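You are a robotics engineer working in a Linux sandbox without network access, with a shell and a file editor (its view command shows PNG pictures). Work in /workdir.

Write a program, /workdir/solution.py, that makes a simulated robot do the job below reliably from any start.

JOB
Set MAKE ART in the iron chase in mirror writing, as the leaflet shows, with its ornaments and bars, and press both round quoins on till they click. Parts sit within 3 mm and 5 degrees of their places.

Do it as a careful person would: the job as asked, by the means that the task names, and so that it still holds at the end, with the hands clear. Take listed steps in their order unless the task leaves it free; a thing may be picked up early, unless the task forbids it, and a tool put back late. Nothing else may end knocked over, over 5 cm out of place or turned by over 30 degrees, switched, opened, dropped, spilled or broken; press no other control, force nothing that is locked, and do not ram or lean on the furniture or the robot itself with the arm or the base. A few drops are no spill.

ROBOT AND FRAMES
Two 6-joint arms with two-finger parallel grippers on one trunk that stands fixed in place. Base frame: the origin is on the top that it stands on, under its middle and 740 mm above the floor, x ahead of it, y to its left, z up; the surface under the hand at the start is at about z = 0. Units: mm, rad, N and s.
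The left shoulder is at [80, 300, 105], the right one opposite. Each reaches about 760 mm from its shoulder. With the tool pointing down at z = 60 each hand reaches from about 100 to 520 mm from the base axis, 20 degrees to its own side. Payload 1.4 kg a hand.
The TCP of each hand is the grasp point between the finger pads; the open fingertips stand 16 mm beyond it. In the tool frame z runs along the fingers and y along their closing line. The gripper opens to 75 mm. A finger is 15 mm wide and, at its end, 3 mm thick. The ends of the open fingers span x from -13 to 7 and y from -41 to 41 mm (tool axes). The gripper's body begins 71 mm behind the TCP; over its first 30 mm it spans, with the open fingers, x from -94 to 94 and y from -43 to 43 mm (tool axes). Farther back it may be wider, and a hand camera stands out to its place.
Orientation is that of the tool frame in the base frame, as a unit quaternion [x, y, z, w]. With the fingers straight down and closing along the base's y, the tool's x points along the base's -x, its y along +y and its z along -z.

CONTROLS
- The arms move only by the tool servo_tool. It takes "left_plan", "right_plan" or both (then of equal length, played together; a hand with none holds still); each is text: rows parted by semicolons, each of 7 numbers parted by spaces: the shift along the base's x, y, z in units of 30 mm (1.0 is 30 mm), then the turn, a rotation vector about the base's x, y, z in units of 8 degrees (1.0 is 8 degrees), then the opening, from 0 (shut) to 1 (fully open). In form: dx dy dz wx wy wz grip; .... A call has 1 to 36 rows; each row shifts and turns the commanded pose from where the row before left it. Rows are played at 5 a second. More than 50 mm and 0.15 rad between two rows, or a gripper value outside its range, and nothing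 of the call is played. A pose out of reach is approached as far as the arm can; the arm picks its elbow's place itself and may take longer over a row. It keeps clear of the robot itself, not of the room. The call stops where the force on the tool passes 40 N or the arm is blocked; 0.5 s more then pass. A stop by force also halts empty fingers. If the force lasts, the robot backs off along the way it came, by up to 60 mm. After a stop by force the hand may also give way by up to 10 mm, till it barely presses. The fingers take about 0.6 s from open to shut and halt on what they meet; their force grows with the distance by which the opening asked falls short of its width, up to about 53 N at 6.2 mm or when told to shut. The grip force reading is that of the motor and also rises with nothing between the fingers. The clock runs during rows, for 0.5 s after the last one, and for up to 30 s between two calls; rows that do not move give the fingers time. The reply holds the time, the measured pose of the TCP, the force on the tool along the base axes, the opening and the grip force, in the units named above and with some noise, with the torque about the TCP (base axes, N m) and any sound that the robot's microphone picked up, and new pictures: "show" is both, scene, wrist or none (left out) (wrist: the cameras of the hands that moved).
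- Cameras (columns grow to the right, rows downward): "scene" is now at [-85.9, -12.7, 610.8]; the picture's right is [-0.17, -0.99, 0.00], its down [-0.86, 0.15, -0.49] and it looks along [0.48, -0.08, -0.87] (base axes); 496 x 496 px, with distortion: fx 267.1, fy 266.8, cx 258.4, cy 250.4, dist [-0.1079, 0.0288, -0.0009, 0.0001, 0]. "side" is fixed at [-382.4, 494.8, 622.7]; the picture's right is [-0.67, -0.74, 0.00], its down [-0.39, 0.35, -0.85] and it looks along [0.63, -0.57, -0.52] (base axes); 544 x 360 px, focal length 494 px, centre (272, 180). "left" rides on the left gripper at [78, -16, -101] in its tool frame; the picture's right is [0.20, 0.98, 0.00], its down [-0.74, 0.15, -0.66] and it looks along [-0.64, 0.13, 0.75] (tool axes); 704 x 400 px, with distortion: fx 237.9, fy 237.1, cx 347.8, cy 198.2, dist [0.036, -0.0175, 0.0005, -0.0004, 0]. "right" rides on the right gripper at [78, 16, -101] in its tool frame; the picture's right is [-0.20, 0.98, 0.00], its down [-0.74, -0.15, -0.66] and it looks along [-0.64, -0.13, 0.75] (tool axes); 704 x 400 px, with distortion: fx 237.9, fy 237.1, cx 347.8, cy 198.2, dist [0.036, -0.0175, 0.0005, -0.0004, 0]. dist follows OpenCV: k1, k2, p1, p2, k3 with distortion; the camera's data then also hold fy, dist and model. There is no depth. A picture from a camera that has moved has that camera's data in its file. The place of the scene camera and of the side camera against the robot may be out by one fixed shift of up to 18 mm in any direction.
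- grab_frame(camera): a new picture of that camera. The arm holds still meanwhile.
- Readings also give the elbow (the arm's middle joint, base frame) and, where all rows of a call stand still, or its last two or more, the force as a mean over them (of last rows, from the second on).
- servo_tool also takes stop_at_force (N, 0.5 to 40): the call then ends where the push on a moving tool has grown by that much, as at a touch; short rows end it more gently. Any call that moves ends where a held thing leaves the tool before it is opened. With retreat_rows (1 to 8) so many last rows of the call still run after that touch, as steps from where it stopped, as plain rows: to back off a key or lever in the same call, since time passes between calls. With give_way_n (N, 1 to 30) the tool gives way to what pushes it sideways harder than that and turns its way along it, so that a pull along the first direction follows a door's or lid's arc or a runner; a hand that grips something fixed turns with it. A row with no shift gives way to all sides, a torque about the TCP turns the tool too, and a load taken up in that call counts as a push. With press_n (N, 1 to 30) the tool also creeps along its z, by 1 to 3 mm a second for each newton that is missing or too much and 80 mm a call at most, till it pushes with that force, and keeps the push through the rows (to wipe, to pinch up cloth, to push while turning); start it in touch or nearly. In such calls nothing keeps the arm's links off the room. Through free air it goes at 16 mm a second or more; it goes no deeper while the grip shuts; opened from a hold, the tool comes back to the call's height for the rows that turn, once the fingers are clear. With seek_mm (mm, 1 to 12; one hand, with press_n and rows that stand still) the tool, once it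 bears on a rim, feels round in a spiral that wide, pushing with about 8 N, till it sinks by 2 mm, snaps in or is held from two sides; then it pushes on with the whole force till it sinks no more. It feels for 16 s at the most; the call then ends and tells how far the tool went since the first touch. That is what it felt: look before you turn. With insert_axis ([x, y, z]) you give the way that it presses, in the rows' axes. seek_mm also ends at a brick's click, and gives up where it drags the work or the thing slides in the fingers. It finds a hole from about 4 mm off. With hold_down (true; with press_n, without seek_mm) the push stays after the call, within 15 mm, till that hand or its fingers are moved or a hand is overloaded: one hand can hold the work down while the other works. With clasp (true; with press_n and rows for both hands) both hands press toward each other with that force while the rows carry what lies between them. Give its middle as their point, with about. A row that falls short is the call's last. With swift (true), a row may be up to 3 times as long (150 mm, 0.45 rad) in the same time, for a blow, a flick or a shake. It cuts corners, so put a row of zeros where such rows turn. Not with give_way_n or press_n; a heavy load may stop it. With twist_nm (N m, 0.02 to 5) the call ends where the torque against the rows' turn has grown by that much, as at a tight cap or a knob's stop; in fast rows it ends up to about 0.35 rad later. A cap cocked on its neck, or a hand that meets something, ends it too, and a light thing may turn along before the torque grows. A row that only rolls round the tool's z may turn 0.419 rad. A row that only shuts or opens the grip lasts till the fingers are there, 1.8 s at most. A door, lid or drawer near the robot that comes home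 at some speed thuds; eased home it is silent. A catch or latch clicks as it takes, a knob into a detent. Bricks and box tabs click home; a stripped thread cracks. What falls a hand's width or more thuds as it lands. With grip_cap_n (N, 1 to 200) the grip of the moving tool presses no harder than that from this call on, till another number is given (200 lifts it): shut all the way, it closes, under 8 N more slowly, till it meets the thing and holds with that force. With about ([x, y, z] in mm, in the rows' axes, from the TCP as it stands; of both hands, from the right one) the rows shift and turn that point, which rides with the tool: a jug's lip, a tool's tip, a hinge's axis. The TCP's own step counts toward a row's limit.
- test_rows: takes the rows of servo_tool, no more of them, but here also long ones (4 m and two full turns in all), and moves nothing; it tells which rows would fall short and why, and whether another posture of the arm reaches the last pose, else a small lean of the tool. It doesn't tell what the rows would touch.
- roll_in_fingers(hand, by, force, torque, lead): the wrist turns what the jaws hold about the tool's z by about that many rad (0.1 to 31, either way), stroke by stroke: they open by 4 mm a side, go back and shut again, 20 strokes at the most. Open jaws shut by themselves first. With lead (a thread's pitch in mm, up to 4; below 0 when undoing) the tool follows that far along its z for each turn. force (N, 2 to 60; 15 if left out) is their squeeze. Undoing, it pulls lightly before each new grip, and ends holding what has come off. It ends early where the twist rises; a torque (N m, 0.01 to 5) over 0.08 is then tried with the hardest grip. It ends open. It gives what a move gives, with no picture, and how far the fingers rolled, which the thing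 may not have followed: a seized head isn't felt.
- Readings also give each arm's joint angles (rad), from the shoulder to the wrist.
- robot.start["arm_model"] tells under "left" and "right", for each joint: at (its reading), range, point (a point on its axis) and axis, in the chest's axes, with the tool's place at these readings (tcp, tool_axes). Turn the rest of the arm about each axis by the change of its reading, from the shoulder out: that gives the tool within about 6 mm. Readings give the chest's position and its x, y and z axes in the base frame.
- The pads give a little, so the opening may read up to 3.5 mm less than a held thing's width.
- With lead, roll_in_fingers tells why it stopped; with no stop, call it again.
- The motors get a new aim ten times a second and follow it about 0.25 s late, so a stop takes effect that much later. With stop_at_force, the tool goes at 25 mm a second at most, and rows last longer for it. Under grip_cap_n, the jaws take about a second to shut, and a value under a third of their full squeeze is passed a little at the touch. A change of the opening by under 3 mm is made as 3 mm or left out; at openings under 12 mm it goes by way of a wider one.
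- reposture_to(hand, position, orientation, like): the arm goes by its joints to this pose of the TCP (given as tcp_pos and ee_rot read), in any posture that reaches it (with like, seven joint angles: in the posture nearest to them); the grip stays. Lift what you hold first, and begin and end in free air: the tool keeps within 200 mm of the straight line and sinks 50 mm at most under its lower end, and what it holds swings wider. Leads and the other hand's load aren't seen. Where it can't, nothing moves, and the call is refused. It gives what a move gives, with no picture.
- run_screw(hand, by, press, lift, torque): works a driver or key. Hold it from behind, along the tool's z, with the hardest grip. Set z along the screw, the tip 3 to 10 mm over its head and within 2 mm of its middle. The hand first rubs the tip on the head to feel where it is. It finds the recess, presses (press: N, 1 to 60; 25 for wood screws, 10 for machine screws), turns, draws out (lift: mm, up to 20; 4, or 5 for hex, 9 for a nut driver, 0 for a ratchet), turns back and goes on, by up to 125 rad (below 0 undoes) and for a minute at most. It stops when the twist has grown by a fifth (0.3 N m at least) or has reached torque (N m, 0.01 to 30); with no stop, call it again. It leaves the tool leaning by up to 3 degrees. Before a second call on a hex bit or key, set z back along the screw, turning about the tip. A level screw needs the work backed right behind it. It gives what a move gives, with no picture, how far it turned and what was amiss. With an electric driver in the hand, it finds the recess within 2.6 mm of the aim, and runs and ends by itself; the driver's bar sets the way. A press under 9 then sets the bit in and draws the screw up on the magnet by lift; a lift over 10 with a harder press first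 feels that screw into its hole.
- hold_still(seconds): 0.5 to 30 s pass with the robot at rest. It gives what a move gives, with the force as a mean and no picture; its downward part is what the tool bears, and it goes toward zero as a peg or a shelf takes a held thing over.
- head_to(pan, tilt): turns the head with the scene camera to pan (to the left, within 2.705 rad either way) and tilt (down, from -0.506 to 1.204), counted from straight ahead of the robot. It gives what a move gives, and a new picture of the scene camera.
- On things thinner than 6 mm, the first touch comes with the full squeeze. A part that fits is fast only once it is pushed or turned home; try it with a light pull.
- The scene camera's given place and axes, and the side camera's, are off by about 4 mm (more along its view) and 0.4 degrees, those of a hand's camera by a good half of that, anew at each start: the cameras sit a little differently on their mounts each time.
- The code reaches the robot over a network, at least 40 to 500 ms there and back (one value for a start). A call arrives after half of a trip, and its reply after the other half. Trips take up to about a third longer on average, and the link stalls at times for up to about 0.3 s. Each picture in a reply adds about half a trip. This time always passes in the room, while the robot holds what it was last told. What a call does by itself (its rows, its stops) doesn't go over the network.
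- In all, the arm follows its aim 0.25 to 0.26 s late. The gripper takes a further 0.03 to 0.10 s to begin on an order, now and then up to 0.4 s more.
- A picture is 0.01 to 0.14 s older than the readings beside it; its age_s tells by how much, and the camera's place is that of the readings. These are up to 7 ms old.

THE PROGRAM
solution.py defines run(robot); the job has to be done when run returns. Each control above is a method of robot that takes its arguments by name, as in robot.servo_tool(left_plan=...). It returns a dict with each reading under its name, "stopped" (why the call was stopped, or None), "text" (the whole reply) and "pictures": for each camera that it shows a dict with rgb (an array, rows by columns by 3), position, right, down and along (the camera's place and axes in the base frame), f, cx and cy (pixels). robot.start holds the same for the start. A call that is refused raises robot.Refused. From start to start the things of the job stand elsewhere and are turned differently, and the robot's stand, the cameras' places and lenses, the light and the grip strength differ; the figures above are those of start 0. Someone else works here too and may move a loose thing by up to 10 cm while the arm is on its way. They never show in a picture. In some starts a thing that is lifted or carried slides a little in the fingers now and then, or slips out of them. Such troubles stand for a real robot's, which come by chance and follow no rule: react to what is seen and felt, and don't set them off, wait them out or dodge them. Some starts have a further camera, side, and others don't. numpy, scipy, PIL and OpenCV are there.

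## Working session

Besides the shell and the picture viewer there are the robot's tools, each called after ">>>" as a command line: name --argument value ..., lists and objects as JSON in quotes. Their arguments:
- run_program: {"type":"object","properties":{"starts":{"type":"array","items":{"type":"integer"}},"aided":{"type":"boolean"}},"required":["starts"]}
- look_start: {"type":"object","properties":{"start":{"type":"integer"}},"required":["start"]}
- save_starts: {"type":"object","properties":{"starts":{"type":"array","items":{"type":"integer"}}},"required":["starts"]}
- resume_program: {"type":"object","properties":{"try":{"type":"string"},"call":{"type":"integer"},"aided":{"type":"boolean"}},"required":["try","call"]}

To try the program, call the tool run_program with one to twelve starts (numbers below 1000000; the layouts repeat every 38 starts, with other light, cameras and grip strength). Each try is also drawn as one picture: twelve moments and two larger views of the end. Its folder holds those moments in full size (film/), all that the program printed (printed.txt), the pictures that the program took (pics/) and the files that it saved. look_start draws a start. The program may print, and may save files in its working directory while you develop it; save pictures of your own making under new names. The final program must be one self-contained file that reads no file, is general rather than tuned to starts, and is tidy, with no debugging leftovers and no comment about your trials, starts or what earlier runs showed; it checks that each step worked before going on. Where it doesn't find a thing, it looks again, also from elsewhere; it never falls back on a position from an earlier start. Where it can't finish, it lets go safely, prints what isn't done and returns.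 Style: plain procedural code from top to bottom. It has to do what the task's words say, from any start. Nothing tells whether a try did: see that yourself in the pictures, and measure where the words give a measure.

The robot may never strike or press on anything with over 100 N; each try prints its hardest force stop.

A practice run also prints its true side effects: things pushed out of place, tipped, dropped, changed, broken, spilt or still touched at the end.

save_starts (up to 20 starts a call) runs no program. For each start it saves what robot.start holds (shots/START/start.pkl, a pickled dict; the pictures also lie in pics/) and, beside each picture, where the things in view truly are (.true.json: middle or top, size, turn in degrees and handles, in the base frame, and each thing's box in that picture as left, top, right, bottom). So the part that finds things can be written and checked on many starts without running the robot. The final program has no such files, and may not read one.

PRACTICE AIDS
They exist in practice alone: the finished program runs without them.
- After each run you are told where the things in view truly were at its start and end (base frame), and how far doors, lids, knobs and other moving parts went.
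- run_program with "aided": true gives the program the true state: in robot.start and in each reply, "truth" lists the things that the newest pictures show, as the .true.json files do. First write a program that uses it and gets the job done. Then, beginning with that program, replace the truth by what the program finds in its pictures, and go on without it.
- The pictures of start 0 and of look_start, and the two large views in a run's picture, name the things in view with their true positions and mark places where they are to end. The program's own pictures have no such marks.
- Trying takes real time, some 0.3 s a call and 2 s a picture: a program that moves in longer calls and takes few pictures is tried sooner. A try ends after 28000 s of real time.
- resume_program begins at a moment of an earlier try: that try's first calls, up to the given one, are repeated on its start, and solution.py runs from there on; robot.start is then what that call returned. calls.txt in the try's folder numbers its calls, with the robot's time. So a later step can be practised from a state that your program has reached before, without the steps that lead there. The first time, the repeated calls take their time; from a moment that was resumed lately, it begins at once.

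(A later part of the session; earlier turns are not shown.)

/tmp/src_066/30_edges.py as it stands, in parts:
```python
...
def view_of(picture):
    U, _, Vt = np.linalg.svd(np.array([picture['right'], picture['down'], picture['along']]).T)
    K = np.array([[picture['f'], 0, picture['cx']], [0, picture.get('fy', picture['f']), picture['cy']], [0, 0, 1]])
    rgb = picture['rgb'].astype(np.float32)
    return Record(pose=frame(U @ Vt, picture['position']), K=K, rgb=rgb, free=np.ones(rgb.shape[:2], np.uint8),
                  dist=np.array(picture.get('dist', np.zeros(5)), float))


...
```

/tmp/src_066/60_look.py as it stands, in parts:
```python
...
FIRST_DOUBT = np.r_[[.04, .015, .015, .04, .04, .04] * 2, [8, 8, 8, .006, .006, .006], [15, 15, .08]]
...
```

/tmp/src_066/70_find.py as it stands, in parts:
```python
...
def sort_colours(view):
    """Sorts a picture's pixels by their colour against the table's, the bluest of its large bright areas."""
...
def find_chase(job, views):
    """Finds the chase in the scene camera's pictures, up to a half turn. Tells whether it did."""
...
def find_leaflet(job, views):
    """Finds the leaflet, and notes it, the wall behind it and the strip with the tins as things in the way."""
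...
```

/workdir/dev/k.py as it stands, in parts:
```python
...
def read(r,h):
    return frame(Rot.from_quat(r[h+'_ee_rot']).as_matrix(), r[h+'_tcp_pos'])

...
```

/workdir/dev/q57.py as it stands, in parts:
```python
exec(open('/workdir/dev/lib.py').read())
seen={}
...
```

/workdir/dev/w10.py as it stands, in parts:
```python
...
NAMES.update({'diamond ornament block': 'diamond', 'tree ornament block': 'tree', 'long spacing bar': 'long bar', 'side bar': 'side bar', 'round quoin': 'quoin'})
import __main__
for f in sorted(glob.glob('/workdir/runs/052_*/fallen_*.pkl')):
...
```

```bash
cd /workdir; cat src/10_head.py; sed -n 1,200p src/90_run.py
```

```text
"""Sets the printing form MAKE ART in the iron chase and locks it with the two quoins.

Units are mm, rad and N. Poses are 4 x 4 matrices. The frame of the chase and of each part has its
origin in the middle of its underside, x along the lines of type and y up the letters.
"""
import re
from itertools import combinations, product, takewhile
from types import SimpleNamespace as Record

import cv2
import numpy as np
from scipy.ndimage import gaussian_filter1d, label, maximum_filter1d
from scipy.spatial.transform import Rotation

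# ---------------------------------------------------------------- the form, as the leaflet shows it

OUTER, INNER, WALL_TOP, FLOOR = (102.5, 83.8), (88.5, 69.8), 13., 5.
PINS, PIN_TOP = ((-75.5, 14.2), (20.5, -56.8)), 15.
BLOCK_TOP, GLYPH_TOP, QUOIN_FOOT, BORE = 21., 23.2, 11.1, 4.
SIZE = {'M': (40, 42, BLOCK_TOP), 'A': (34, 42, BLOCK_TOP), 'K': (33, 42, BLOCK_TOP), 'E': (28, 42, BLOCK_TOP),
        'R': (32, 42, BLOCK_TOP), 'T': (30, 42, BLOCK_TOP), 'diamond': (20, 42, BLOCK_TOP),
        'tree': (20, 42, BLOCK_TOP), 'long bar': (136, 14, 14), 'side bar': (110, 14, 14), 'quoin': (26, 26, 19)}
HALF_TURN_ALIKE = ('diamond', 'long bar', 'side bar')
LENGTHWISE = {'long bar': 0, 'side bar': 1}   # the chase's axis along which a bar lies
GLYPHS = {
    'M': [[(-18, 18.6), (-18, -18.4), (-11.1, -18.4), (-10.7, 6.7), (-3.4, -12.8), (3.4, -12.8), (10.7, 6.7),
           (11.1, -18.4), (18, -18.4), (18, 18.6), (7.3, 18.6), (0, -2.5), (-7.3, 18.6)]],
    'A': [[(-3.8, 18.5), (-14.9, -18.3), (-7.3, -18.3), (-5.1, -11), (5.1, -11), (7.3, -18.3), (14.9, -18.3),
           (3.8, 18.5)], [(0, 5.4), (3, -4.4), (-3, -4.4)]],
    'K': [[(14.3, 18.4), (7.3, 18.4), (7.2, .8), (-5.4, 18.4), (-13.6, 18.4), (-3.5, 3.7), (-14.2, -18.3),
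           (-6, -18.3), (1.8, -2.9), (7.3, -4.2), (7.3, -18.3), (14.3, -18.3)]],
    'E': [[(11.9, 18.3), (-11.9, 18.3), (-11.9, 11.5), (4.9, 11.5), (4.9, 3.2), (-8.2, 3.2), (-8.2, -3.2),
           (4.9, -3.2), (4.9, -11.5), (-11.9, -11.5), (-11.9, -18.3), (11.9, -18.3)]],
    'R': [[(13.8, 18.5), (-1.7, 18.5), (-7.9, 16.9), (-12, 12.8), (-13.7, 7.6), (-12.1, 1.9), (-6.3, -3.3),
           (-14, -18.5), (-5.8, -18.5), (1.7, -3.7), (6.7, -3.8), (6.7, -18.5), (13.8, -18.5)],
          [(-6.2, 10), (-2.2, 12), (6.7, 11.9), (6.7, 2.8), (-3.3, 2.9), (-6.3, 5.8)]],
    'T': [[(-12.9, 18.4), (-12.9, 11.2), (-3.6, 11.2), (-3.6, -18.5), (3.6, -18.5), (3.6, 11.2), (12.9, 11.2),
           (12.9, 18.4)]],
    'diamond': [[(0, 15), (-8, 0), (0, -15), (8, 0)]],
    'tree': [[(0, 18.8), (-5.6, 2), (-2.6, 1.4), (-7.8, -11.4), (-2, -11.7), (-1.9, -19), (1.9, -19), (2, -11.7),
              (7.8, -11.4), (2.6, 1.4), (5.6, 2)]]}
# Kind, x, y and turn of each place in the chase, in the leaflet's order.
PLACES = (('M', 68.5, 48.8, 0), ('A', 31.5, 48.8, 0), ('K', -2, 48.8, 0), ('E', -32.5, 48.8, 0),
          ('long bar', 20.5, 20.8, 0),
          ('diamond', 78.5, -7.2, 0), ('A', 51.5, -7.2, 0), ('R', 18.5, -7.2, 0), ('T', -12.5, -7.2, 0),
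          ('tree', -37.5, -7.2, 0),
          ('long bar', 20.5, -35.2, 0), ('side bar', -54.5, 14.8, np.pi / 2),
          ('quoin', *PINS[0], 0), ('quoin', *PINS[1], 0))
QUOIN_PLACES = [12, 13]

# ---------------------------------------------------------------- the robot

HANDS = ('left', 'right')
BASE = {'left': np.array([60., 300., 105.]), 'right': np.array([60., -300., 105.])}
JOINT_AT = np.array([[0, 0, 0], [20, 0, 0], [20, 0, 264], [265, 0, 324], [265, 0, 250], [265, 0, 250]], float)
JOINT_AXIS = np.array([[0, 0, 1], [0, 1, 0], [0, 1, 0], [0, 1, 0], [1, 0, 0], [0, 0, 1]], float)
JOINT_LOW = np.array([-2.55, -1.50, -1.17, -3.05, -1.48, -2.05])
JOINT_HIGH = np.array([2.55, 2.0, 1.45, -0.04, 1.48, 2.05])
# How far a joint's command has to lead it, backward and forward, and how much more for each mm of reach.
FRICTION = np.array([[-.0045, -.002, -.009, -.008, -.006, -.0065], [.0045, .006, .008, .005, .006, .0065]])
PER_REACH = np.array([[0, -3.6e-5, 0, 0, 0, 0], [0, 1.1e-5, 1.4e-5, 0, 0, 0]])
BACKLASH = np.array([.003, .0015, 0, 0, 0, 0])         # how far a link trails its motor
STIFFNESS = np.array([80, 80, 80, 10, 10, 10]) * 1e3   # N mm for each rad that a joint is held off its command
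SHOULDER, WRIST = [1], [3, 4, 5]
TIP, WRIST_AT = np.array([0., 0., 18.]), np.array([-44, 0, -166.3])   # in the tool's frame
DOWN = np.diag([-1., 1., -1.])
# Outline of a finger as its camera sees it: tool x, distance from its gripping face, tool z.
FINGER = np.array([[-47.2, 2.1, -33], [-10.7, -.1, 8], [-1.8, .2, 16], [5.2, 1.4, 16], [6.3, 2.5, 16],
                   [6.5, 7.5, -12.5], [6.7, 21.4, -46]])
MOUNT = {'left': ((-.599, -.4884, 1.3038), (78, -16, -101)), 'right': ((-.5152, -.6325, 1.6896), (78, 16, -101))}


class GiveUp(Exception):
    """The job can't be carried on."""


class Setback(Exception):
    """A step didn't work; it can be tried anew after a fresh look."""


# ---------------------------------------------------------------- the job

def get_bearings(job):
    """Folds the arms in, finds the leaflet and the chase, and learns the arms' errors."""
    if job.furniture: return  #D
    if not find_leaflet(job, [scene_view(job, job.robot.start)]):
        for arm in job.arms.values():
            glide(job, arm, folded(arm, arm.q[0]), 20)
        survey(job, find_leaflet)
    for arm in job.arms.values():
        park(job, arm)
        find_mount(job, arm)
    views = survey(job, lambda job, views: find_chase(job, views) and find_leaflet(job, views))
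    sights = [(view, job.chase) for view in views]
    for hand in sorted(HANDS, key=lambda hand: -np.linalg.norm(BASE[hand] - job.chase[:3, 3])):
        sights += calibrate(job, hand)
    signs = [pin_signs(view, chase) for view, chase in sights]
    trace('say', job, 'pins', np.array(signs), 'belief', job.belief[:12] * 1e3, job.belief[12:])  #D
    if sum(signs) < 0:
        job.belief[CHASE] += (0, 0, np.pi)
        job.chase = job.chase @ flat(0, 0, np.pi)
    for view in views:
        view.pose = camera_pose(view, job.belief)
    find_leaflet(job, views)


def choose(job, number):
    """The part for a place, or else one that is in its way, with the cheapest plan that the robot allows."""
    kind = PLACES[number][0]
    for stir in [6.] * 10 + [3.] * 10 + [1.] * 10:
        plans = [(part, plan_for(job, part, seat_of(number))) for part in loose_parts(job, kind)]
        best = min(((part, plan) for part, plan in plans if plan), key=lambda pair: pair[1].cost, default=None)
        best = best or plans and plan_removal(job, number)
        if not best:
            break
        part, plan = best
        arm, end = use(job, plan.arm.hand), job.chase @ plan.seat if plan.spot is None else plan.spot
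        force = 33 if kind == 'quoin' and plan.spot is None else 3
        rise(job, arm)
        if arm.asked != plan.opening:
            set_opening(job, arm, plan.opening)
        if can_work_at(job, arm, pose_of(job, part) @ plan.grip.pose, 1, stir) and \
                can_work_at(job, arm, end @ plan.grip.pose, force, stir):
            return part, plan
    job.fallen = kind
    if loose_parts(job, kind):
        job.unsure = True   # a part that was left short of its place may be in the way
        lose(job, loose_parts(job, kind)[0], loose_parts(job, kind)[0].pose, 'found no way to take the %s')
    job.lost_at, job.vain_searches = job.chase[:3, 3], job.vain_searches + 1
    job.lost_kinds.add(kind)
    raise (Setback if job.vain_searches < 4 else GiveUp)('no %s is to be seen' % kind)


def fetch(job, number):
    """Takes a part to the place with that number, or to a spot of the table if its plan says so."""
    kind = PLACES[number][0]
    for turn in (0, .9, -.9):
        if not loose_parts(job, kind):
            search_table(job, turn)
    part, plan = choose(job, number)
    trace('say', job, 'PLAN', part.kind, plan.arm.hand, plan.grip.cost, plan.grip.width, plan.opening, plan.cost, None if plan.spot is None else plan.spot[:2, 3])  #D
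    pick(job, part, plan)
    if plan.spot is not None:
        lay_down(job, plan.arm, plan.spot)
    else:
        (set_quoin if kind == 'quoin' else set_in)(job, plan.arm, plan.seat)
        part.place = number


def check_form(job, limit):
    """Looks at the form from several sides. A part that is off its place by more than the limit counts as not done,
    and so do the bars that close it in."""
    arm, seated = job.arms[job.hand], [part for part in job.parts if part.done and part.kind != 'quoin']
    offsets = {part.place: [] for part in seated}
    set_opening(job, arm, 75)
    for x, y, turn in ((-20, 20, -.8), (20, 20, .8), (-40, 0, .8), (40, 0, -.8)):
        view = look_at(job, arm, apply(job.chase, (x, y, 0)), height=95, turn=turn, ahead=.5)
        chase_may_have_moved(job, 3.)
        if view is not None and see_chase(job, view):
            for part in seated:
                there = see_seated(job, view, part, 1.5)
                if there is not None:
                    offsets[part.place].append(np.hstack(offset_of(part)) if there else np.full(3, np.inf))
                part.seat = seat_of(part.place)
    for part in seated:
        if len(offsets[part.place]) > 1:
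            x, y, skew = np.percentile(np.abs(offsets[part.place]), 50, axis=0, method='lower')
            trace('say', job, 'check', part.kind, len(offsets[part.place]), np.array([x, y, np.degrees(skew)]))  #D
            part.done = np.hypot(x, y) < limit and skew < .08
    if not all(part.done for part in seated):
        for kind in LENGTHWISE:
            push_anew(job, kind)


def recover(job):
    """Frees the hand and looks where the trouble was, and at the form if that may have been disturbed."""
    job.unsure |= in_chase(job, tool_pose(job, job.arms[job.hand])[:3, 3])
    rise(job, job.arms[job.hand])
    if job.chase_lost:
        find_chase_again(job)
    if job.fallen is not None:
        kind, job.fallen = job.fallen, None
        fish_out(job, kind, job.lost_at)
    arm = job.arms[job.hand]
    if arm.load is not None:
        part = arm.load
        put_aside(job, arm)
        lose(job, part, part.pose, 'the %s was laid aside and has to be read anew')
    set_opening(job, arm, 75)
    if job.lost_at is not None:
        view, job.lost_at = look_at(job, arm, job.lost_at), None
        if view is not None:
            note_parts(job, view)
    if job.unsure and any(part.done for part in job.parts):
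        check_form(job, 2.3)
    job.unsure = False


def open_places(job):
    filled = [part.place for part in job.parts if part.done]
    return [number for number in range(len(PLACES)) if number not in filled]


def next_step(job):
    """Works on the first open place in the leaflet's order. Of several parts that lie short of their places the
    last comes first, as it pushes the others along."""
    number, placed = open_places(job)[0], {part.place: part for part in job.parts}
    trace('state', job, number, PLACES[number][0])  #D
    short = list(takewhile(bool, map(placed.get, open_places(job))))
    if not short:
        fetch(job, number)
    elif short[-1].kind == 'quoin':
        press_quoin(job, short[-1])
    else:
        tighten(job, short[-1])


def set_form(job):
    """Fills the places, and checks the form before and after locking it. After a setback it looks anew and goes on."""
    setbacks, shaken, limits = 0, False, [1.9, 2.3, 2.7]
    for _ in range(10 * len(PLACES)):
        try:
            before = open_places(job)
            (recover if shaken else next_step)(job)
            shaken = False
            if limits and before != open_places(job) == QUOIN_PLACES:
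                check_form(job, limits.pop(0))
            elif not open_places(job):
                check_form(job, 2.7)
                setbacks += 8
        except (Setback, job.robot.Refused) as trouble:
            print('Trying again:', trouble)
            trace('say', job, 'SETBACK', trouble)  #D
            setbacks, shaken = setbacks + 1, True
        if not open_places(job):
            return
        if setbacks > 24:
            break
    raise GiveUp('too many setbacks')


def stand_back(job):
    """Lays down what is still held, and takes the hands away."""
    for arm in sorted(job.arms.values(), key=lambda arm: arm.hand != job.hand):
        for step in (put_aside, park) if arm.load is not None else (park,):
            try:
                step(job, arm)
            except (Setback, GiveUp, job.robot.Refused) as trouble:
                print('While clearing the hands:', trouble)
                if arm.load is not None:
                    glide(job, arm, raised(tool_pose(job, arm), -lowest(tool_pose(job, arm), balls_of(arm))))
                    let_go(job, arm, arm.load.width + 10)


def new_job(robot):
    return Record(robot=robot, arms={hand: new_arm(hand, robot.start) for hand in HANDS}, hand='left',
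                  belief=np.zeros(21), doubt=np.diag(FIRST_DOUBT ** 2), chase=np.eye(4), parts=[], furniture=[],
                  tins=[], bare=np.zeros(GROUND.shape[:2], bool), lost_at=None, lost_kinds=set(), chase_lost=False,
                  fallen=None, unsure=False, vain_searches=0, clicked=False)


def run(robot):
    robot = Spy(robot)  #D
    job = new_job(robot)
    job = resumed(job)  #D
    try:
        get_bearings(job)
        set_form(job)
    except (GiveUp, robot.Refused) as trouble:
        print('Stopped:', trouble)
    trace('state', job, 'end')  #D
    stand_back(job)
    for number in open_places(job):
        print('Not done: the %s of place %d' % (PLACES[number][0], number + 1))
    if not open_places(job):
        print('The form is set and both quoins have clicked.')
    trace('end', job)  #D
```

```bash
cd /workdir; cat src/60_look.py; cat src/30_edges.py
```

```text
# ---------------------------------------------------------------- looking, and learning the arms' errors from it
# job.belief holds the offsets of both arms' joints, the error of the scene camera's pose, and x, y and turn of
# the chase; job.doubt is its covariance. Each look at the chase improves both.

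SCENE, CHASE = slice(12, 18), slice(18, 21)
FIRST_DOUBT = np.r_[[.04, .015, .015, .04, .04, .04] * 2, [8, 8, 8, .006, .006, .006], [15, 15, .08]]
SLOP = spread_of(.6, .6, .6, .004, .004, .003)


def camera_pose(view, belief):
    if view.arm is None:
        return frame(rot(belief[SCENE][3:]) @ view.told[:3, :3], view.told[:3, 3] + belief[SCENE][:3])
    return fk(view.arm.hand, view.joints + belief[view.arm.slots]) @ view.arm.mount


def look(job, arm):
    reply = send(job, arm, [], still=1, show='wrist')
    view = view_of(reply['pictures'][arm.hand])
    view.arm, view.joints = arm, arm.q + arm.play
    view.pose = camera_pose(view, job.belief)
    mask_gripper(view, arm.mount, arm.opening + (0 if arm.load is None else 2))
    trace('look', job, arm, view, reply)  #D
    return view


def scene_view(job, reply):
    view = view_of(reply['pictures']['scene'])
    view.arm, view.told = None, view.pose
    view.pose = camera_pose(view, job.belief)
    trace('look', job, None, view, reply)  #D
    return view


def find_mount(job, arm):
    """Measures where the hand's camera sits, from the fingers in its picture."""
    for opening in (75, 55, 65):
        set_opening(job, arm, opening)
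        view = view_of(job.robot.grab_frame(camera=arm.hand)['pictures'][arm.hand])
        edges = finger_edges(arm.opening)
        fit = fit_edges(view, inv(arm.mount), spread_of(2.5, 2, 2.5, .002, .002, .002), lambda pose: edges)
        if fit.share > .7:
            arm.mount = inv(fit.pose)
            return
    raise GiveUp('the %s camera does not show its fingers' % arm.hand)


def belief_slopes(job, view, pose_for):
    """How the pose of a thing, as this camera sees it, changes with the belief."""
    seen = inv(camera_pose(view, job.belief)) @ pose_for(job.belief)
    steps = np.diag(FIRST_DOUBT * 1e-3)
    return np.stack([twist_between(seen, inv(camera_pose(view, job.belief + s)) @ pose_for(job.belief + s)) / s.sum()
                     for s in steps], 1)


def covers_for(job, view, pose, without=None):
    """The parts that may hide a thing at that pose, as boxes in its frame."""
    covers = []
    for part in job.parts:
        if part is not without and (not part.held or view.arm is not None and part is view.arm.load):
            at = view.pose @ inv(view.arm.mount) @ part.in_hand if part.held else pose_of(job, part)
            if np.linalg.norm(at[:2, 3] - pose[:2, 3]) < 200:
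                into, low, high = part_box(part.kind, inv(pose) @ at)
                covers.append((into, low - (.3, .3, 0), high + (.3, .3, 1.5)))
    return covers


def see_chase(job, view):
    """Measures the chase in a picture and learns from it. Tells whether it was there."""
    slopes = belief_slopes(job, view, lambda belief: flat(*belief[CHASE]))
    doubt = slopes @ job.doubt @ slopes.T + SLOP
    guess = flat(*job.belief[CHASE])
    fit = fit_thing(view, 'chase', guess, doubt, covers_for(job, view, job.chase))
    trace('fit', job, view, 'chase', fit, doubt)  #D
    if fit.share < (.55 if view.arm is None else .7) or fit.count < 35:
        return False
    gain = job.doubt @ slopes.T @ np.linalg.inv(doubt)
    job.belief = job.belief + gain @ fit.twist
    job.doubt = job.doubt - gain @ (doubt - fit.doubt) @ gain.T
    seen = inv(view.pose) @ fit.pose
    view.pose = camera_pose(view, job.belief)
    job.chase = view.pose @ seen
    return True


def chase_may_have_moved(job, by):
    job.doubt[CHASE, CHASE] += spread_of(by, by, by / 120)


def keep_chase(job, view):
    """Measures the chase in a picture that has to show it."""
    if not see_chase(job, view):
        chase_may_have_moved(job, 6.)
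        if not see_chase(job, view):
            job.chase_lost = True
            raise Setback('lost sight of the chase')


def reads_right(view, kind, pose):
    """Whether a block's face shows its own glyph the right way up, and no other glyph or turn fits it better."""
    if kind not in GLYPHS:
        return True
    half = SIZE[kind][0] / 2 - 1
    grid = np.stack(np.meshgrid(np.arange(-half, half + .1), np.arange(-20., 21), 22., indexing='ij'), -1)[:, :, 0]
    relief, seen = colour_at(view, apply(pose, grid), 'relief', 'seen')
    shown = seen > .99
    if shown.mean() < .55:
        return True
    likeness = {}
    for other in GLYPHS:
        for quarters in range(4):
            glyph = sample(SOFT_GLYPHS[other], ((grid @ rot([0, 0, quarters * np.pi / 2]))[..., :2] + 30) * 5)
            likeness[other, quarters] = -np.corrcoef(glyph[shown], relief[shown])[0, 1] if glyph[shown].any() else 0
    trace('say', None, 'reads', kind, likeness[kind, 0], max(likeness.values()))  #D
    return likeness[kind, 0] > max(.55, max(likeness.values()) - .02)


def wrong_end(view, kind, pose):
    """Whether the top or underside that the view shows of a block or quoin looks like the opposite one.
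    A block has its glyph on top, and a quoin has its bore below."""
    eye, (x, y, z) = apply(inv(pose), view.pose[:3, 3]), SIZE[kind]
    from_above, steps = eye[2] > 0, np.linspace(-.35, .35, 12)
    face = np.stack(np.meshgrid(x * steps, y * steps, z * from_above), -1)[:, :, 0]
    wood, seen = colour_at(view, apply(pose, face), 'block', 'seen')
    if kind in LENGTHWISE or seen.mean() < .6 or abs(eye[2] - z / 2) - z / 2 < .25 * np.linalg.norm(eye):
        return False
    if kind in GLYPHS:
        trace('say', None, 'wood', wood.sum() / seen.sum())  #D
        return (wood.sum() < .75 * seen.sum()) != from_above
    rings = np.array([circle(0, 0, z * from_above, radius, 16)[:, :3] for radius in (BORE / 2, BORE + 3)])
    inner, outer = np.log(sample(view.rgb, pixels(view, apply(inv(view.pose) @ pose, rings)))[..., 1] + 10)
    trace('say', None, 'bore', np.median(np.abs(inner - outer)))  #D
    return (np.median(np.abs(inner - outer)) > .2) == from_above


def in_chase(job, point):
    return (np.abs(apply(inv(job.chase), point)[:2]) < INNER).all()


def level_at(job, arm, point):
    """How high the chase's floor or the table lies at a point, as this arm reckons. Its reckoning of the table is
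    known from the blocks that it has picked."""
    if in_chase(job, point):
        return job.chase[2, 3] + FLOOR
    known = np.array(arm.levels).reshape(-1, 3)
    weights = 1 / (1.5 + (np.linalg.norm(known[:, :2] - point[:2], axis=1) / 80) ** 2)
    return weights @ known[:, 2] / (weights.sum() + .1)


def see_loose(job, view, part, within):
    """Measures a part that lies loose. Tells how well it fits the picture, from 0 if it wasn't there to 1."""
    guess = at_rest(part.kind, part.pose, level_at(job, view.arm, part.pose[:3, 3]))
    slopes, to_part = belief_slopes(job, view, lambda belief: guess), np.kron(np.eye(2), guess[:3, :3].T)
    covers, fit = covers_for(job, view, guess, part) + chase_boxes(inv(guess) @ job.chase), None
    for upward in (3.5,) if part.kind in GLYPHS else (1.5, 5.):
        if fit is None or fit.share < .8:
            doubt = to_part @ spread_of(within, within, upward, .006, .006, within / 30) @ to_part.T
            other = fit_thing(view, part.kind, guess, slopes @ job.doubt @ slopes.T + doubt, covers,
                              plain=toppled(part))
            trace('fit', job, view, part.kind, other, doubt)  #D
            fit = other if fit is None or other.share > fit.share + .1 else fit
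    if fit.share < .55 or fit.count < 20:
        return 0
    if part.kind in GLYPHS and not toppled(part):
        if not reads_right(view, part.kind, fit.pose):
            return 0
    elif not part.flipped and wrong_end(view, part.kind, fit.pose):
        if abs(guess[2, 2]) > .7:
            return 0
        part.flipped = True
        fit.pose = frame(rot([0, 0, np.pi]) @ fit.pose[:3, :3], apply(fit.pose, (0, 0, SIZE[part.kind][2])))
    part.pose = fit.pose
    return fit.share


def lies_beside(view, kind, pose, covers):
    """How far a bar truly lies to the side of a pose whose edge was fitted to the wrong side of it, or else 0."""
    eye, (length, width, top) = apply(inv(pose), view.pose[:3, 3]), SIZE[kind]
    for side in (-width, width):
        strip = line((-.4 * length, side, top), (.4 * length, side, top), 3)[:, :3]
        floor = eye + (strip - eye) * eye[2] / (eye[2] - top)
        colour, seen = colour_at(view, apply(pose, strip)[None], kind, 'seen')
        shown = (seen[0] > .99) & ~hidden(eye, floor, covers + [part_box(kind, np.eye(4))])
        if shown.sum() > 7 and colour[0, shown].mean() > .6:
            return side
    return 0


def see_seated(job, view, part, within):
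    """Measures a part that lies in the chase, which was measured in the same picture. Tells whether it was there,
    or gives None if too little of it could show."""
    guess = job.chase @ part.seat
    covers = covers_for(job, view, guess, part) + chase_boxes(inv(part.seat))[:4]
    upward = 1.5 if part.kind == 'quoin' else .25
    doubt = spread_of(within, within, upward, .003, .003, 1.2 * within / max(SIZE[part.kind]))
    fit = fit_thing(view, part.kind, guess, doubt, covers)
    trace('fit', job, view, part.kind, fit, doubt)  #D
    if fit.share < .5 or fit.count < 15:
        return None if fit.expected < 30 else False
    if not reads_right(view, part.kind, fit.pose):
        return False
    aside = part.kind in LENGTHWISE and lies_beside(view, part.kind, fit.pose, covers_for(job, view, fit.pose, part))
    if aside: trace('say', job, 'BESIDE', part.kind, aside)  #D
    part.seat = levelled(inv(job.chase) @ fit.pose @ shift(0, aside, 0), FLOOR)
    return not aside


def see_held(view, part):
    """Measures how a part sits between the fingers."""
    hand = view.pose @ inv(view.arm.mount)
    to_part = np.kron(np.eye(2), part.in_hand[:3, :3].T)
    for doubt in (spread_of(1.5, .4, 1.5, .01, .03, .01), spread_of(5, .4, 5, .01, .15, .01)):
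        fit = fit_thing(view, part.kind, hand @ part.in_hand, to_part @ doubt @ to_part.T, held=True,
                        plain=toppled(part))
        trace('fit', None, view, part.kind, fit, doubt)  #D
        if fit.share > .55 and fit.count >= 15:
            part.in_hand = inv(hand) @ fit.pose
            return True
    return False


def look_pose(job, arm, point, height=130., turn=0., ahead=.36):
    """A pose from which the hand's camera sees a point well, or None. turn is counted from straight outward;
    ahead is the angle from the way of the fingers at which the camera has the point."""
    outward = np.arctan2(*(point[:2] - BASE[arm.hand][:2])[::-1])
    options = sorted((2.5 * abs(angle - ahead) + 2 * abs(lean) + abs(other) + abs(up) / 60, angle, lean, other, up)
                     for angle in (ahead, .18, .55) for lean in (0, .2, .4, .6, -.25, -.5) for up in (0, 50, -35, 100)
                     for other in (0, -.5, .5, -1, 1, -1.5, 1.5))
    poses = []
    for _, angle, lean, other, up in options:
        pose = tool((0, 0, max(height + up, 60)), 0, lean)
        eye = apply(pose, MOUNT[arm.hand][1])
        back = eye[0] + eye[2] * np.tan(lean + angle)
        poses.append(flat(*point[:2], outward + turn + other) @ shift(-back, 0, 0) @ pose)
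    balls, boxes = hand_balls(arm.hand, 75), obstacles(job, arm, point) + job.tins
    for pose, fits in zip(poses, reachable(job, arm, poses, .06) & (wrist_room(job, arm.hand, poses) > 20)):
        if fits and clearance([pose], balls, boxes) > 15 and clearance([pose], balls, job.furniture) > 26:
            return pose
    return None


def look_at(job, arm, point, **how):
    """Takes the hand to where it sees a point, and looks. Gives None if it can't get there."""
    rise(job, arm)
    pose = look_pose(job, arm, point, **how)
    return look(job, arm) if pose is not None and travel(job, arm, pose) else None


# ---------------------------------------------------------------- fitting a thing's edges to a picture

def view_of(picture):
    U, _, Vt = np.linalg.svd(np.array([picture['right'], picture['down'], picture['along']]).T)
    K = np.array([[picture['f'], 0, picture['cx']], [0, picture.get('fy', picture['f']), picture['cy']], [0, 0, 1]])
    rgb = picture['rgb'].astype(np.float32)
    return Record(pose=frame(U @ Vt, picture['position']), K=K, rgb=rgb, free=np.ones(rgb.shape[:2], np.uint8),
                  dist=np.array(picture.get('dist', np.zeros(5)), float))


def pixels(view, points):
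    """Pixel places of points given in the camera's frame."""
    depth = np.maximum(points[..., 2], 1e-3)
    x, y = points[..., 0] / depth, points[..., 1] / depth
    k1, k2, p1, p2, k3 = view.dist
    r = np.minimum(x * x + y * y, 3.6)
    u, v = x * k + 2 * p1 * x * y + p2 * (r + 2 * x * x), y * k + 2 * p2 * x * y + p1 * (r + 2 * y * y)
    return np.clip(np.stack([view.K[0, 0] * u + view.K[0, 2], view.K[1, 1] * v + view.K[1, 2]], -1), -9999, 9999)


def sample(image, uv, how=cv2.INTER_LINEAR):
    uv = uv.astype(np.float32)
    return cv2.remap(image, uv[..., 0], uv[..., 1], how, borderValue=0)


def line(a, b, step, trim=1.5):
    """Rows of point and direction along an edge."""
    a, b = np.array(a, float), np.array(b, float)
    length = np.linalg.norm(b - a)
    count = max(1, int(round((length - 2 * trim) / step)))
    places = trim + (length - 2 * trim) * (np.arange(count) + .5) / count
    return np.c_[a + places[:, None] * (b - a) / length, np.tile((b - a) / length, (count, 1))]


def corners(x, y, z):
    return [(x, y, z), (-x, y, z), (-x, -y, z), (x, -y, z)]


def outline(points, step):
    return np.vstack([line(a, b, step) for a, b in zip(points, points[1:] + points[:1])
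                      if np.linalg.norm(np.subtract(a, b)) > 3.5])


def circle(x, y, z, radius, count):
    a = np.arange(count) * 2 * np.pi / count
    return np.c_[x + radius * np.cos(a), y + radius * np.sin(a), 0 * a + z, -np.sin(a), np.cos(a), 0 * a]


def glyph_mask(kind):
    """The glyph on a grid of 0.2 mm that spans 60 mm."""
    return cv2.fillPoly(np.zeros((301, 301), np.uint8),
                        [np.rint((np.array(p) + 30) * 5).astype(np.int32) for p in GLYPHS[kind]], 1)


SOFT_GLYPHS = {kind: cv2.GaussianBlur(glyph_mask(kind).astype(np.float32), (0, 0), 5) for kind in GLYPHS}


def edges_of(kind, eye, plain=False):
    """The edges of a thing that an eye sees, both in the thing's frame. plain leaves a block's glyph out."""
    if kind == 'chase':
        edges = np.vstack([outline(corners(*OUTER, WALL_TOP), 3), outline(corners(*OUTER, 0), 12),
                           outline(corners(*INNER, WALL_TOP), 3)])
        return edges[~hidden(eye, edges[:, :3], chase_boxes(np.eye(4)))]
    x, y, z = np.array(SIZE[kind]) * (.5, .5, 1)
    if kind == 'quoin':
        toward, spread = np.arctan2(eye[1], eye[0]), np.arccos(min(1., x / np.hypot(*eye[:2])))
        top, foot = circle(0, 0, z, x - .3, 48), circle(0, 0, 0, QUOIN_FOOT, 32)
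        flanks = [line((x * np.cos(a), x * np.sin(a), 8), (x * np.cos(a), x * np.sin(a), z), 1.5)
                  for a in (toward - spread, toward + spread)]
        top = top if eye[2] > z else top[top[:, :2] @ eye[:2] > x * x]
        if eye[2] < 0:
            return np.vstack([top, foot, circle(0, 0, 0, BORE, 12)] + flanks)
        return np.vstack([top, foot[foot[:, :2] @ eye[:2] > QUOIN_FOOT * (x + .35 * eye[2])]] + flanks)
    step, x, y, z = (2, x, y, z) if kind in GLYPHS else (2.5, x - .25, y - .25, z - .25)
    top, foot = corners(x, y, z), corners(x, y, 0)
    edges = np.vstack([outline(top, step), outline(foot, step)] + [line(a, b, step) for a, b in zip(top, foot)])
    edges = edges[~hidden(eye, edges[:, :3], [box(np.eye(4), (-x, -y, 0), (x, y, z))])]
    if plain or kind not in GLYPHS:
        return edges
    glyph = np.vstack([outline([(*p, GLYPH_TOP) for p in shape], step) for shape in GLYPHS[kind]])
    glyph[(eye[0] - glyph[:, 0]) * glyph[:, 4] > (eye[1] - glyph[:, 1]) * glyph[:, 3], 2] = z
    outward = np.r_[np.full(len(edges), -1.2), np.full(len(glyph), 1.2)][:, None]
    edges, mask = np.vstack([edges, glyph]), glyph_mask(kind)
    beside = edges[:, :2] + outward * np.c_[edges[:, 4], -edges[:, 3]]
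    covered = np.zeros(len(edges), bool)
    for height in np.linspace(z, GLYPH_TOP, 3):
        on_ray = beside + (eye[:2] - beside) * np.maximum(height - edges[:, 2:3], 0) / (eye[2] - edges[:, 2:3])
        cell = np.clip(np.rint((on_ray + 30) * 5).astype(int), 0, 300)
        covered |= (mask[cell[:, 1], cell[:, 0]] > 0) & (edges[:, 2] > z - .1)
    return edges[~covered]


def finger_edges(opening):
    edges = []
    for side in (-1, 1):
        p = FINGER * (1, side, 1) + (0, side * opening / 2, 0)
        edges += [line(p[0], p[1], 1, 2), line(p[1], p[2], 1, .8), line(p[3], p[4], 1, .8),
                  line(p[4], p[5], 1.5, 2), line(p[5], p[6], 1.5, 2)]
    return np.vstack(edges)


def mask_gripper(view, mount, opening):
    """Marks the gripper's own pixels as not free."""
    hulls = [np.array([(x, y, z) for x, z in ((11, -58), (-60, -58), (11, -150), (-60, -150)) for y in (-45, 45)])]
    for side in (-1, 1):
        tip = np.vstack([FINGER[1:6], [(6.5, 0, -12.5), (-29, 0, -12.5), (-29, 5, -12.5)]])
        root = np.array([(6.5, 0, -12.5), (6.5, 7.5, -12.5), (-29, 0, -12.5), (8, 26, -52), (8, 26, -75),
                         (8, 0, -75), (-70, 0, -58), (-60, 26, -75)])
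        hulls += [p * (1, side, 1) + (0, side * opening / 2, 0) for p in (tip, root)]
    for hull in hulls:
        uv = np.rint(pixels(view, apply(inv(mount), hull))).astype(np.int32)
        cv2.fillConvexPoly(view.free, cv2.convexHull(uv), 0)
    view.free = cv2.erode(view.free, np.ones((5, 5), np.uint8))


def probe_edges(view, pose, edges, reach):
    """For each edge point: how a twist of the pose moves it across its edge, and the contrast along that way."""
    points = edges[:, :3]
    uv = pixels(view, apply(pose, points))
    tangent = pixels(view, apply(pose, points + edges[:, 3:])) - uv
    tangent /= np.linalg.norm(tangent, axis=1, keepdims=True) + 1e-9
    normal = tangent[:, ::-1] * (1, -1)
    steps = np.diag([1e-2] * 3 + [1e-4] * 3)
    slopes = np.stack([((pixels(view, apply(nudged(pose, s), points)) - uv) * normal).sum(1) / s.sum()
                       for s in steps], 1)
    across = np.arange(-reach - 3, reach + 3.01, .5)
    grid = uv[:, None] + across[None, :, None] * normal[:, None]
    colours = np.mean([sample(view.rgb, grid + s * tangent[:, None], cv2.INTER_CUBIC)
                       for s in (-1.5, -.5, .5, 1.5)], 0)
    inside = ((grid > 4) & (grid < np.array(view.free.shape[::-1]) - 5)).all(2)
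    free = (sample(view.free, grid, cv2.INTER_NEAREST) > 0) & inside & (apply(pose, points)[:, 2:] > 20)
    change = 2 * np.linalg.norm(gaussian_filter1d(colours, 1.6, axis=1, order=1), axis=2)
    contrast = free * change / (np.linalg.norm(gaussian_filter1d(colours, 3, axis=1), axis=2) + 40)
    return slopes, across[6:-6], contrast[:, 6:-6], free[:, 6:-6]


def fit_edges(view, guess, doubt, visible):
    """Fits a pose in the camera's frame. doubt is the covariance of the guess; visible(pose) gives the edges."""
    scales = np.linalg.cholesky(doubt + 1e-12 * np.eye(6))
    u, random = np.zeros(6), np.random.default_rng(0)
    failed = Record(pose=guess, twist=np.zeros(6), doubt=doubt, share=0., count=0, expected=0)
    for spread in (1, .4, .15):
        pose = nudged(guess, scales @ u)
        edges = visible(pose)
        if len(edges) < 8:
            return failed
        slopes, _, _, free = probe_edges(view, pose, edges, 4)
        if free.any(1).sum() < 8:
            return failed
        reach = 3 * spread * np.percentile(np.linalg.norm(slopes @ scales, axis=1)[free.any(1)], 80)
        if reach < 2:
            break
        reach = int(np.clip(reach, 4, 70))
        slopes, across, contrast, free = probe_edges(view, pose, edges, reach)
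        used = free.any(1)
        A, contrast, free = slopes[used] @ scales, contrast[used], free[used]
        peaks = np.clip((contrast * (contrast >= maximum_filter1d(contrast, 5, axis=1)) - .008) / .04, 0, 1)
        mean, cov = np.zeros(6), np.eye(6) * spread ** 2
        for _ in range(9):
            tries = np.vstack([mean, random.multivariate_normal(mean, cov, 2000)])
            blur = max(2., .4 * np.sqrt(np.median(((A @ cov) * A).sum(1))))
            reward = np.where(free, np.minimum(gaussian_filter1d(peaks, blur, axis=1) * blur * 2.507, 1), .3)
            cell = np.clip(np.rint((tries @ A.T + reach) * 2).astype(int), 0, len(across) - 1)
            score = reward[np.arange(len(A)), cell].sum(1) - .5 * ((tries + u) ** 2).sum(1)
            best = tries[np.argsort(-score)[:50]]
            mean, cov = best[:16].mean(0), 1.3 * np.cov(best.T) + 1e-8 * np.eye(6)
        u = u + mean
    for reach, noise in ((4, 1.5), (3, 1.), (2, .6), (2, .4)):
        pose = nudged(guess, scales @ u)
        edges = visible(pose)
        if len(edges) < 8:
            return failed
        slopes, across, contrast, free = probe_edges(view, pose, edges, reach)
        A, middle = slopes @ scales, contrast[:, 1:-1]
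        is_peak = (middle > contrast[:, :-2]) & (middle >= contrast[:, 2:]) & free[:, :-2] & free[:, 2:]
        merit = is_peak * np.minimum(middle, .08) * np.exp(-(across[1:-1] / reach) ** 2)
        k, i = merit.argmax(1) + 1, np.arange(len(A))
        before, peak, after = contrast[i, k - 1], contrast[i, k], contrast[i, k + 1]
        found = across[k] + np.clip(.25 * (before - after) / np.minimum(before - 2 * peak + after, -1e-9), -1, 1)
        trust, step = np.clip((peak - .008) / .04, 0, 1) * (merit.max(1) > 0), np.zeros(6)
        for _ in range(5):
            weight = trust / (1 + ((found - A @ step) / noise) ** 2) ** 2
            information = (A.T * weight) @ A + np.eye(6)
            step = np.linalg.solve(information, (A.T * weight) @ found - u)
        u = u + step
    count = int(((np.abs(found - A @ step) < 1) & (trust > .1)).sum())
    expected = free[:, len(across) // 2].sum()
    return Record(pose=nudged(guess, scales @ u), twist=scales @ u, count=count, expected=expected,
                  doubt=scales @ np.linalg.inv(information) @ scales.T, share=count / max(1, expected))


def overhang(view, kind, pose, covers):
    """How far along its length a bar lies from that pose, going by where the colour of its top ends."""
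    half, top, eye = SIZE[kind][0] / 2, SIZE[kind][2], apply(inv(pose), view.pose[:3, 3])
    along, shifts = np.arange(-half - 35, half + 36), np.arange(-30, 31)
    points = np.c_[along, 0 * along, 0 * along + top]
    uv = pixels(view, apply(inv(view.pose) @ pose, points))[None]
    shown = (sample(view.free, uv, cv2.INTER_NEAREST)[0] > 0) & ~hidden(eye, points, covers)
    logs, middle = np.log(sample(view.rgb, uv)[0] + 10), shown & (np.abs(along) < .7 * half)
    if middle.sum() < 10:
        return 0
    own = np.median(logs[middle & (logs.sum(1) >= np.percentile(logs[middle].sum(1), 70))], 0)
    alike = np.linalg.norm(np.diff(logs - own), axis=1) < .2
    shown &= logs.max(1) > own.max() - .6
    enter = along - shifts[:, None]
    leave = enter + (along - eye[0]) * top / (eye[2] - top)
    past = (np.minimum(enter, leave) > half) | (np.maximum(enter, leave) < -half)
    wrong = (shown & np.where(alike, past, np.abs(enter) < half)).sum(1) + .1 * np.abs(shifts)
    return shifts[wrong.argmin()] if wrong[shifts == 0] - wrong.min() > 2.5 else 0


def fit_thing(view, kind, guess, doubt, covers=(), held=False, plain=False):
    """Fits a thing's pose in the base frame; covers are boxes in the frame of the guess that may hide it."""
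    to_camera = inv(view.pose) @ guess

    def visible(pose):
        edges = edges_of(kind, inv(pose)[:3, 3], plain)
        if kind == 'chase':
            return edges[~hidden(inv(pose)[:3, 3], edges[:, :3], covers)]
        return edges[~hidden(inv(to_camera)[:3, 3], apply(inv(to_camera) @ pose, edges[:, :3]), covers)]

    fit = fit_edges(view, to_camera, doubt, visible)
    if kind in LENGTHWISE and not held:
        moved = [(into @ inv(to_camera) @ fit.pose, low, high) for into, low, high in covers]
        along = overhang(view, kind, view.pose @ fit.pose, moved)
        if along: trace('say', None, 'OVERHANG', kind, along, fit.share)  #D
        if along:
            other = fit_edges(view, to_camera @ shift(fit.twist[0] + along, 0, 0), doubt, visible)
            fit = other if other.share > fit.share else fit
    fit.pose = view.pose @ fit.pose
    return fit


def spread_of(*sigmas):
    return np.diag(np.square(sigmas))
```

```bash
cd /workdir; cat > /tmp/t4055.py <<'E'
exec(open('/workdir/dev/lib.py').read())
def trace(what,job,*a):
    if what=='say': print('   ',*a)
    if what=='fit': print('    fit',a[1],'share %.2f count %d'%(a[2].share,a[2].count))
def sview(f):
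    d=json.load(open(f.replace('.png','.json'))); d['rgb']=cv2.imread(f)[:,:,::-1]
    v=view_of(d); v.arm,v.told=None,v.pose; return v
def job0(): return Record(belief=np.zeros(21),doubt=np.diag(FIRST_DOUBT**2),chase=np.eye(4),parts=[],furniture=[],tins=[])
if __name__=='__main__':
    d='/workdir/runs/069_start4055/pics/'
    for ks in ([0],[6],[7,8],[20],[21,22],[23,24,25]):
        print(ks); job=job0(); V=[sview(d+'%03d_scene.png'%k) for k in ks]
        print('  ',find_chase(job,V),find_leaflet(job,V))
    ims=[]
    for k in (0,20,24):
        v=sview(d+'%03d_scene.png'%k); sort_colours(v)
        c=v.colours; ims.append(np.vstack([v.rgb[:,:,::-1],np.dstack([c['table'],c['iron'],c['paper']])*255]))
    cv2.imwrite('/tmp/a.png',np.hstack(ims))
E
head -c 600 runs/069_start4055/pics/020_scene.json; python3 /tmp/t4055.py
```

```text
{"position": [-90.3, -17.9, 608.0], "right": [-0.2489, -0.9685, 0.0], "down": [-0.8628, 0.2217, -0.4543], "along": [0.44, -0.1131, -0.8909], "f": 283.1, "cx": 258.4, "cy": 250.4, "fy": 282.7, "dist": [-0.1079, 0.0288, -0.0009, 0.0001, 0], "model": "radial", "age_s": 0.04}[0]
    chase found [ 563.78 -591.43    0.94] 1.0264953
    fit chase share 0.35 count 171
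    leaflet found [306.28 449.25  -0.39] 0.16969402
   False False
[6]
    chase found [460.4  468.9    0.19] 0.8449813
    leaflet found [ 296.4  -464.54   -2.64] 0.3009168
   False False
[7, 8]
    chase found [ 274.57 -107.22    3.1 ] 1.0
    fit chase share 0.98 count 474
    fit chase share 0.74 count 346
    leaflet found [553.93 -75.85  -1.51] 0.41150603
   True False
[20]
    chase found [ 183.4  -572.79    2.52] 1.1597066
    fit chase share 0.31 count 152
    leaflet found [404.91 570.06   0.13] 0.375
   False False
[21, 22]
    chase found [592.15  29.64   0.06] 0.6189631
    leaflet found [170.   425.55  -0.22] 0.14759856
   False False
[23, 24, 25]
    chase found [587.11  16.21   0.08] 0.602379
    leaflet found [343.81 591.24   0.05] 0.15713617
   False False[ WARN:0@7.939] global loadsave.cpp:1063 imwrite_ Unsupported depth image for selected encoder is fallbacked to CV_8U.
```

View /tmp/a.png

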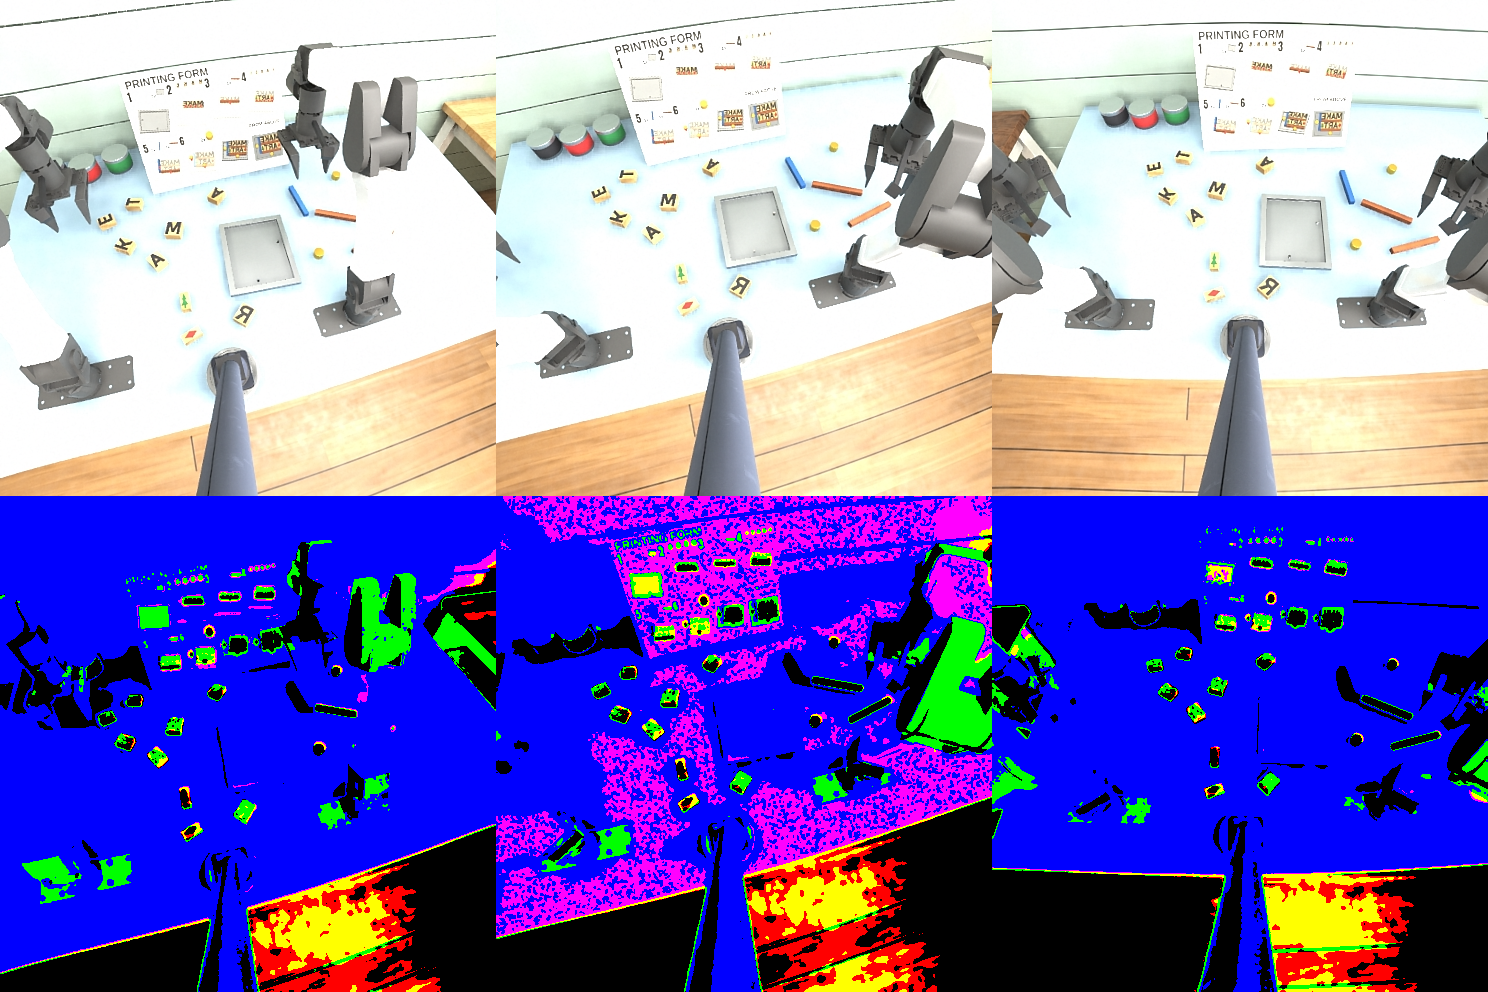

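```bash
cd /workdir; ls shots | wc -l; ls runs | wc -l; cat > /tmp/expo.py <<'E'
import glob,cv2,numpy as np,re,os
seen={}
for d in glob.glob('/workdir/runs/*/pics')+glob.glob('/workdir/shots/*/pics'):
    n=re.search(r'(\d+)/pics$',d).group(1)
    if n in seen or 'resum' in d: continue
    r=[]
    for c in ('scene','left','right'):
        f=f'{d}/000_{c}.png'
        if not os.path.exists(f): r+= [np.nan,np.nan]; continue
        im=cv2.imread(f); r+=[(im.min(2)>=250).mean(),np.median(im)]
    seen[n]=(r,d)
print(len(seen))
for k,name in ((0,'scene'),(2,'left'),(4,'right')):
    print(name,'white',[(n,round(seen[n][0][k],2)) for n in sorted(seen,key=lambda n:-np.nan_to_num(seen[n][0][k]))[:12]])
    print(name,'dark',[(n,round(seen[n][0][k+1])) for n in sorted(seen,key=lambda n:np.nan_to_num(seen[n][0][k+1],nan=999))[:12]])
E
python3 /tmp/expo.py; ls runs | tail -5; df -h /workdir | tail -1; nproc
```

```text
38
329
235
scene white [('4055', np.float64(0.49)), ('3068', np.float64(0.12)), ('2011', np.float64(0.12)), ('2032', np.float64(0.08)), ('2043', np.float64(0.07)), ('18', np.float64(0.05)), ('3064', np.float64(0.05)), ('2050', np.float64(0.05)), ('67', np.float64(0.04)), ('2002', np.float64(0.04)), ('22', np.float64(0.04)), ('66', np.float64(0.04))]
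scene dark [('3006', 117), ('13', 118), ('4043', 118), ('3076', 124), ('3089', 125), ('90', 132), ('2024', 133), ('2041', 134), ('4039', 136), ('3016', 136), ('76', 136), ('3174', 136)]
left white [('3038', np.float64(0.13)), ('3037', np.float64(0.04)), ('16', np.float64(0.03)), ('24', np.float64(0.01)), ('10', np.float64(0.01)), ('3010', np.float64(0.01)), ('2', np.float64(0.0)), ('2049', np.float64(0.0)), ('23', np.float64(0.0)), ('4036', np.float64(0.0)), ('3058', np.float64(0.0)), ('3068', np.float64(0.0))]
left dark [('2020', 94), ('4041', 96), ('4045', 100), ('90', 101), ('3017', 103), ('2033', 105), ('2010', 107), ('3059', 108), ('15', 109), ('3054', 109), ('27', 110), ('14', 111)]
right white [('64', np.float64(0.07)), ('102', np.float64(0.06)), ('3070', np.float64(0.05)), ('4055', np.float64(0.05)), ('3136', np.float64(0.05)), ('3057', np.float64(0.04)), ('2007', np.float64(0.04)), ('2', np.float64(0.04)), ('2026', np.float64(0.03)), ('66', np.float64(0.02)), ('2050', np.float64(0.02)), ('67', np.float64(0.01))]
right dark [('3034', 102), ('4032', 112), ('2038', 114), ('2008', 117), ('2056', 118), ('3023', 120), ('3051', 121), ('3045', 122), ('4039', 126), ('3098', 126), ('2010', 127), ('76', 128)]
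069_start4057
069_start4058
069_start4059
069_start4060
069_start4061
/dev/vda        252G   36G   46G  44% /
2
```

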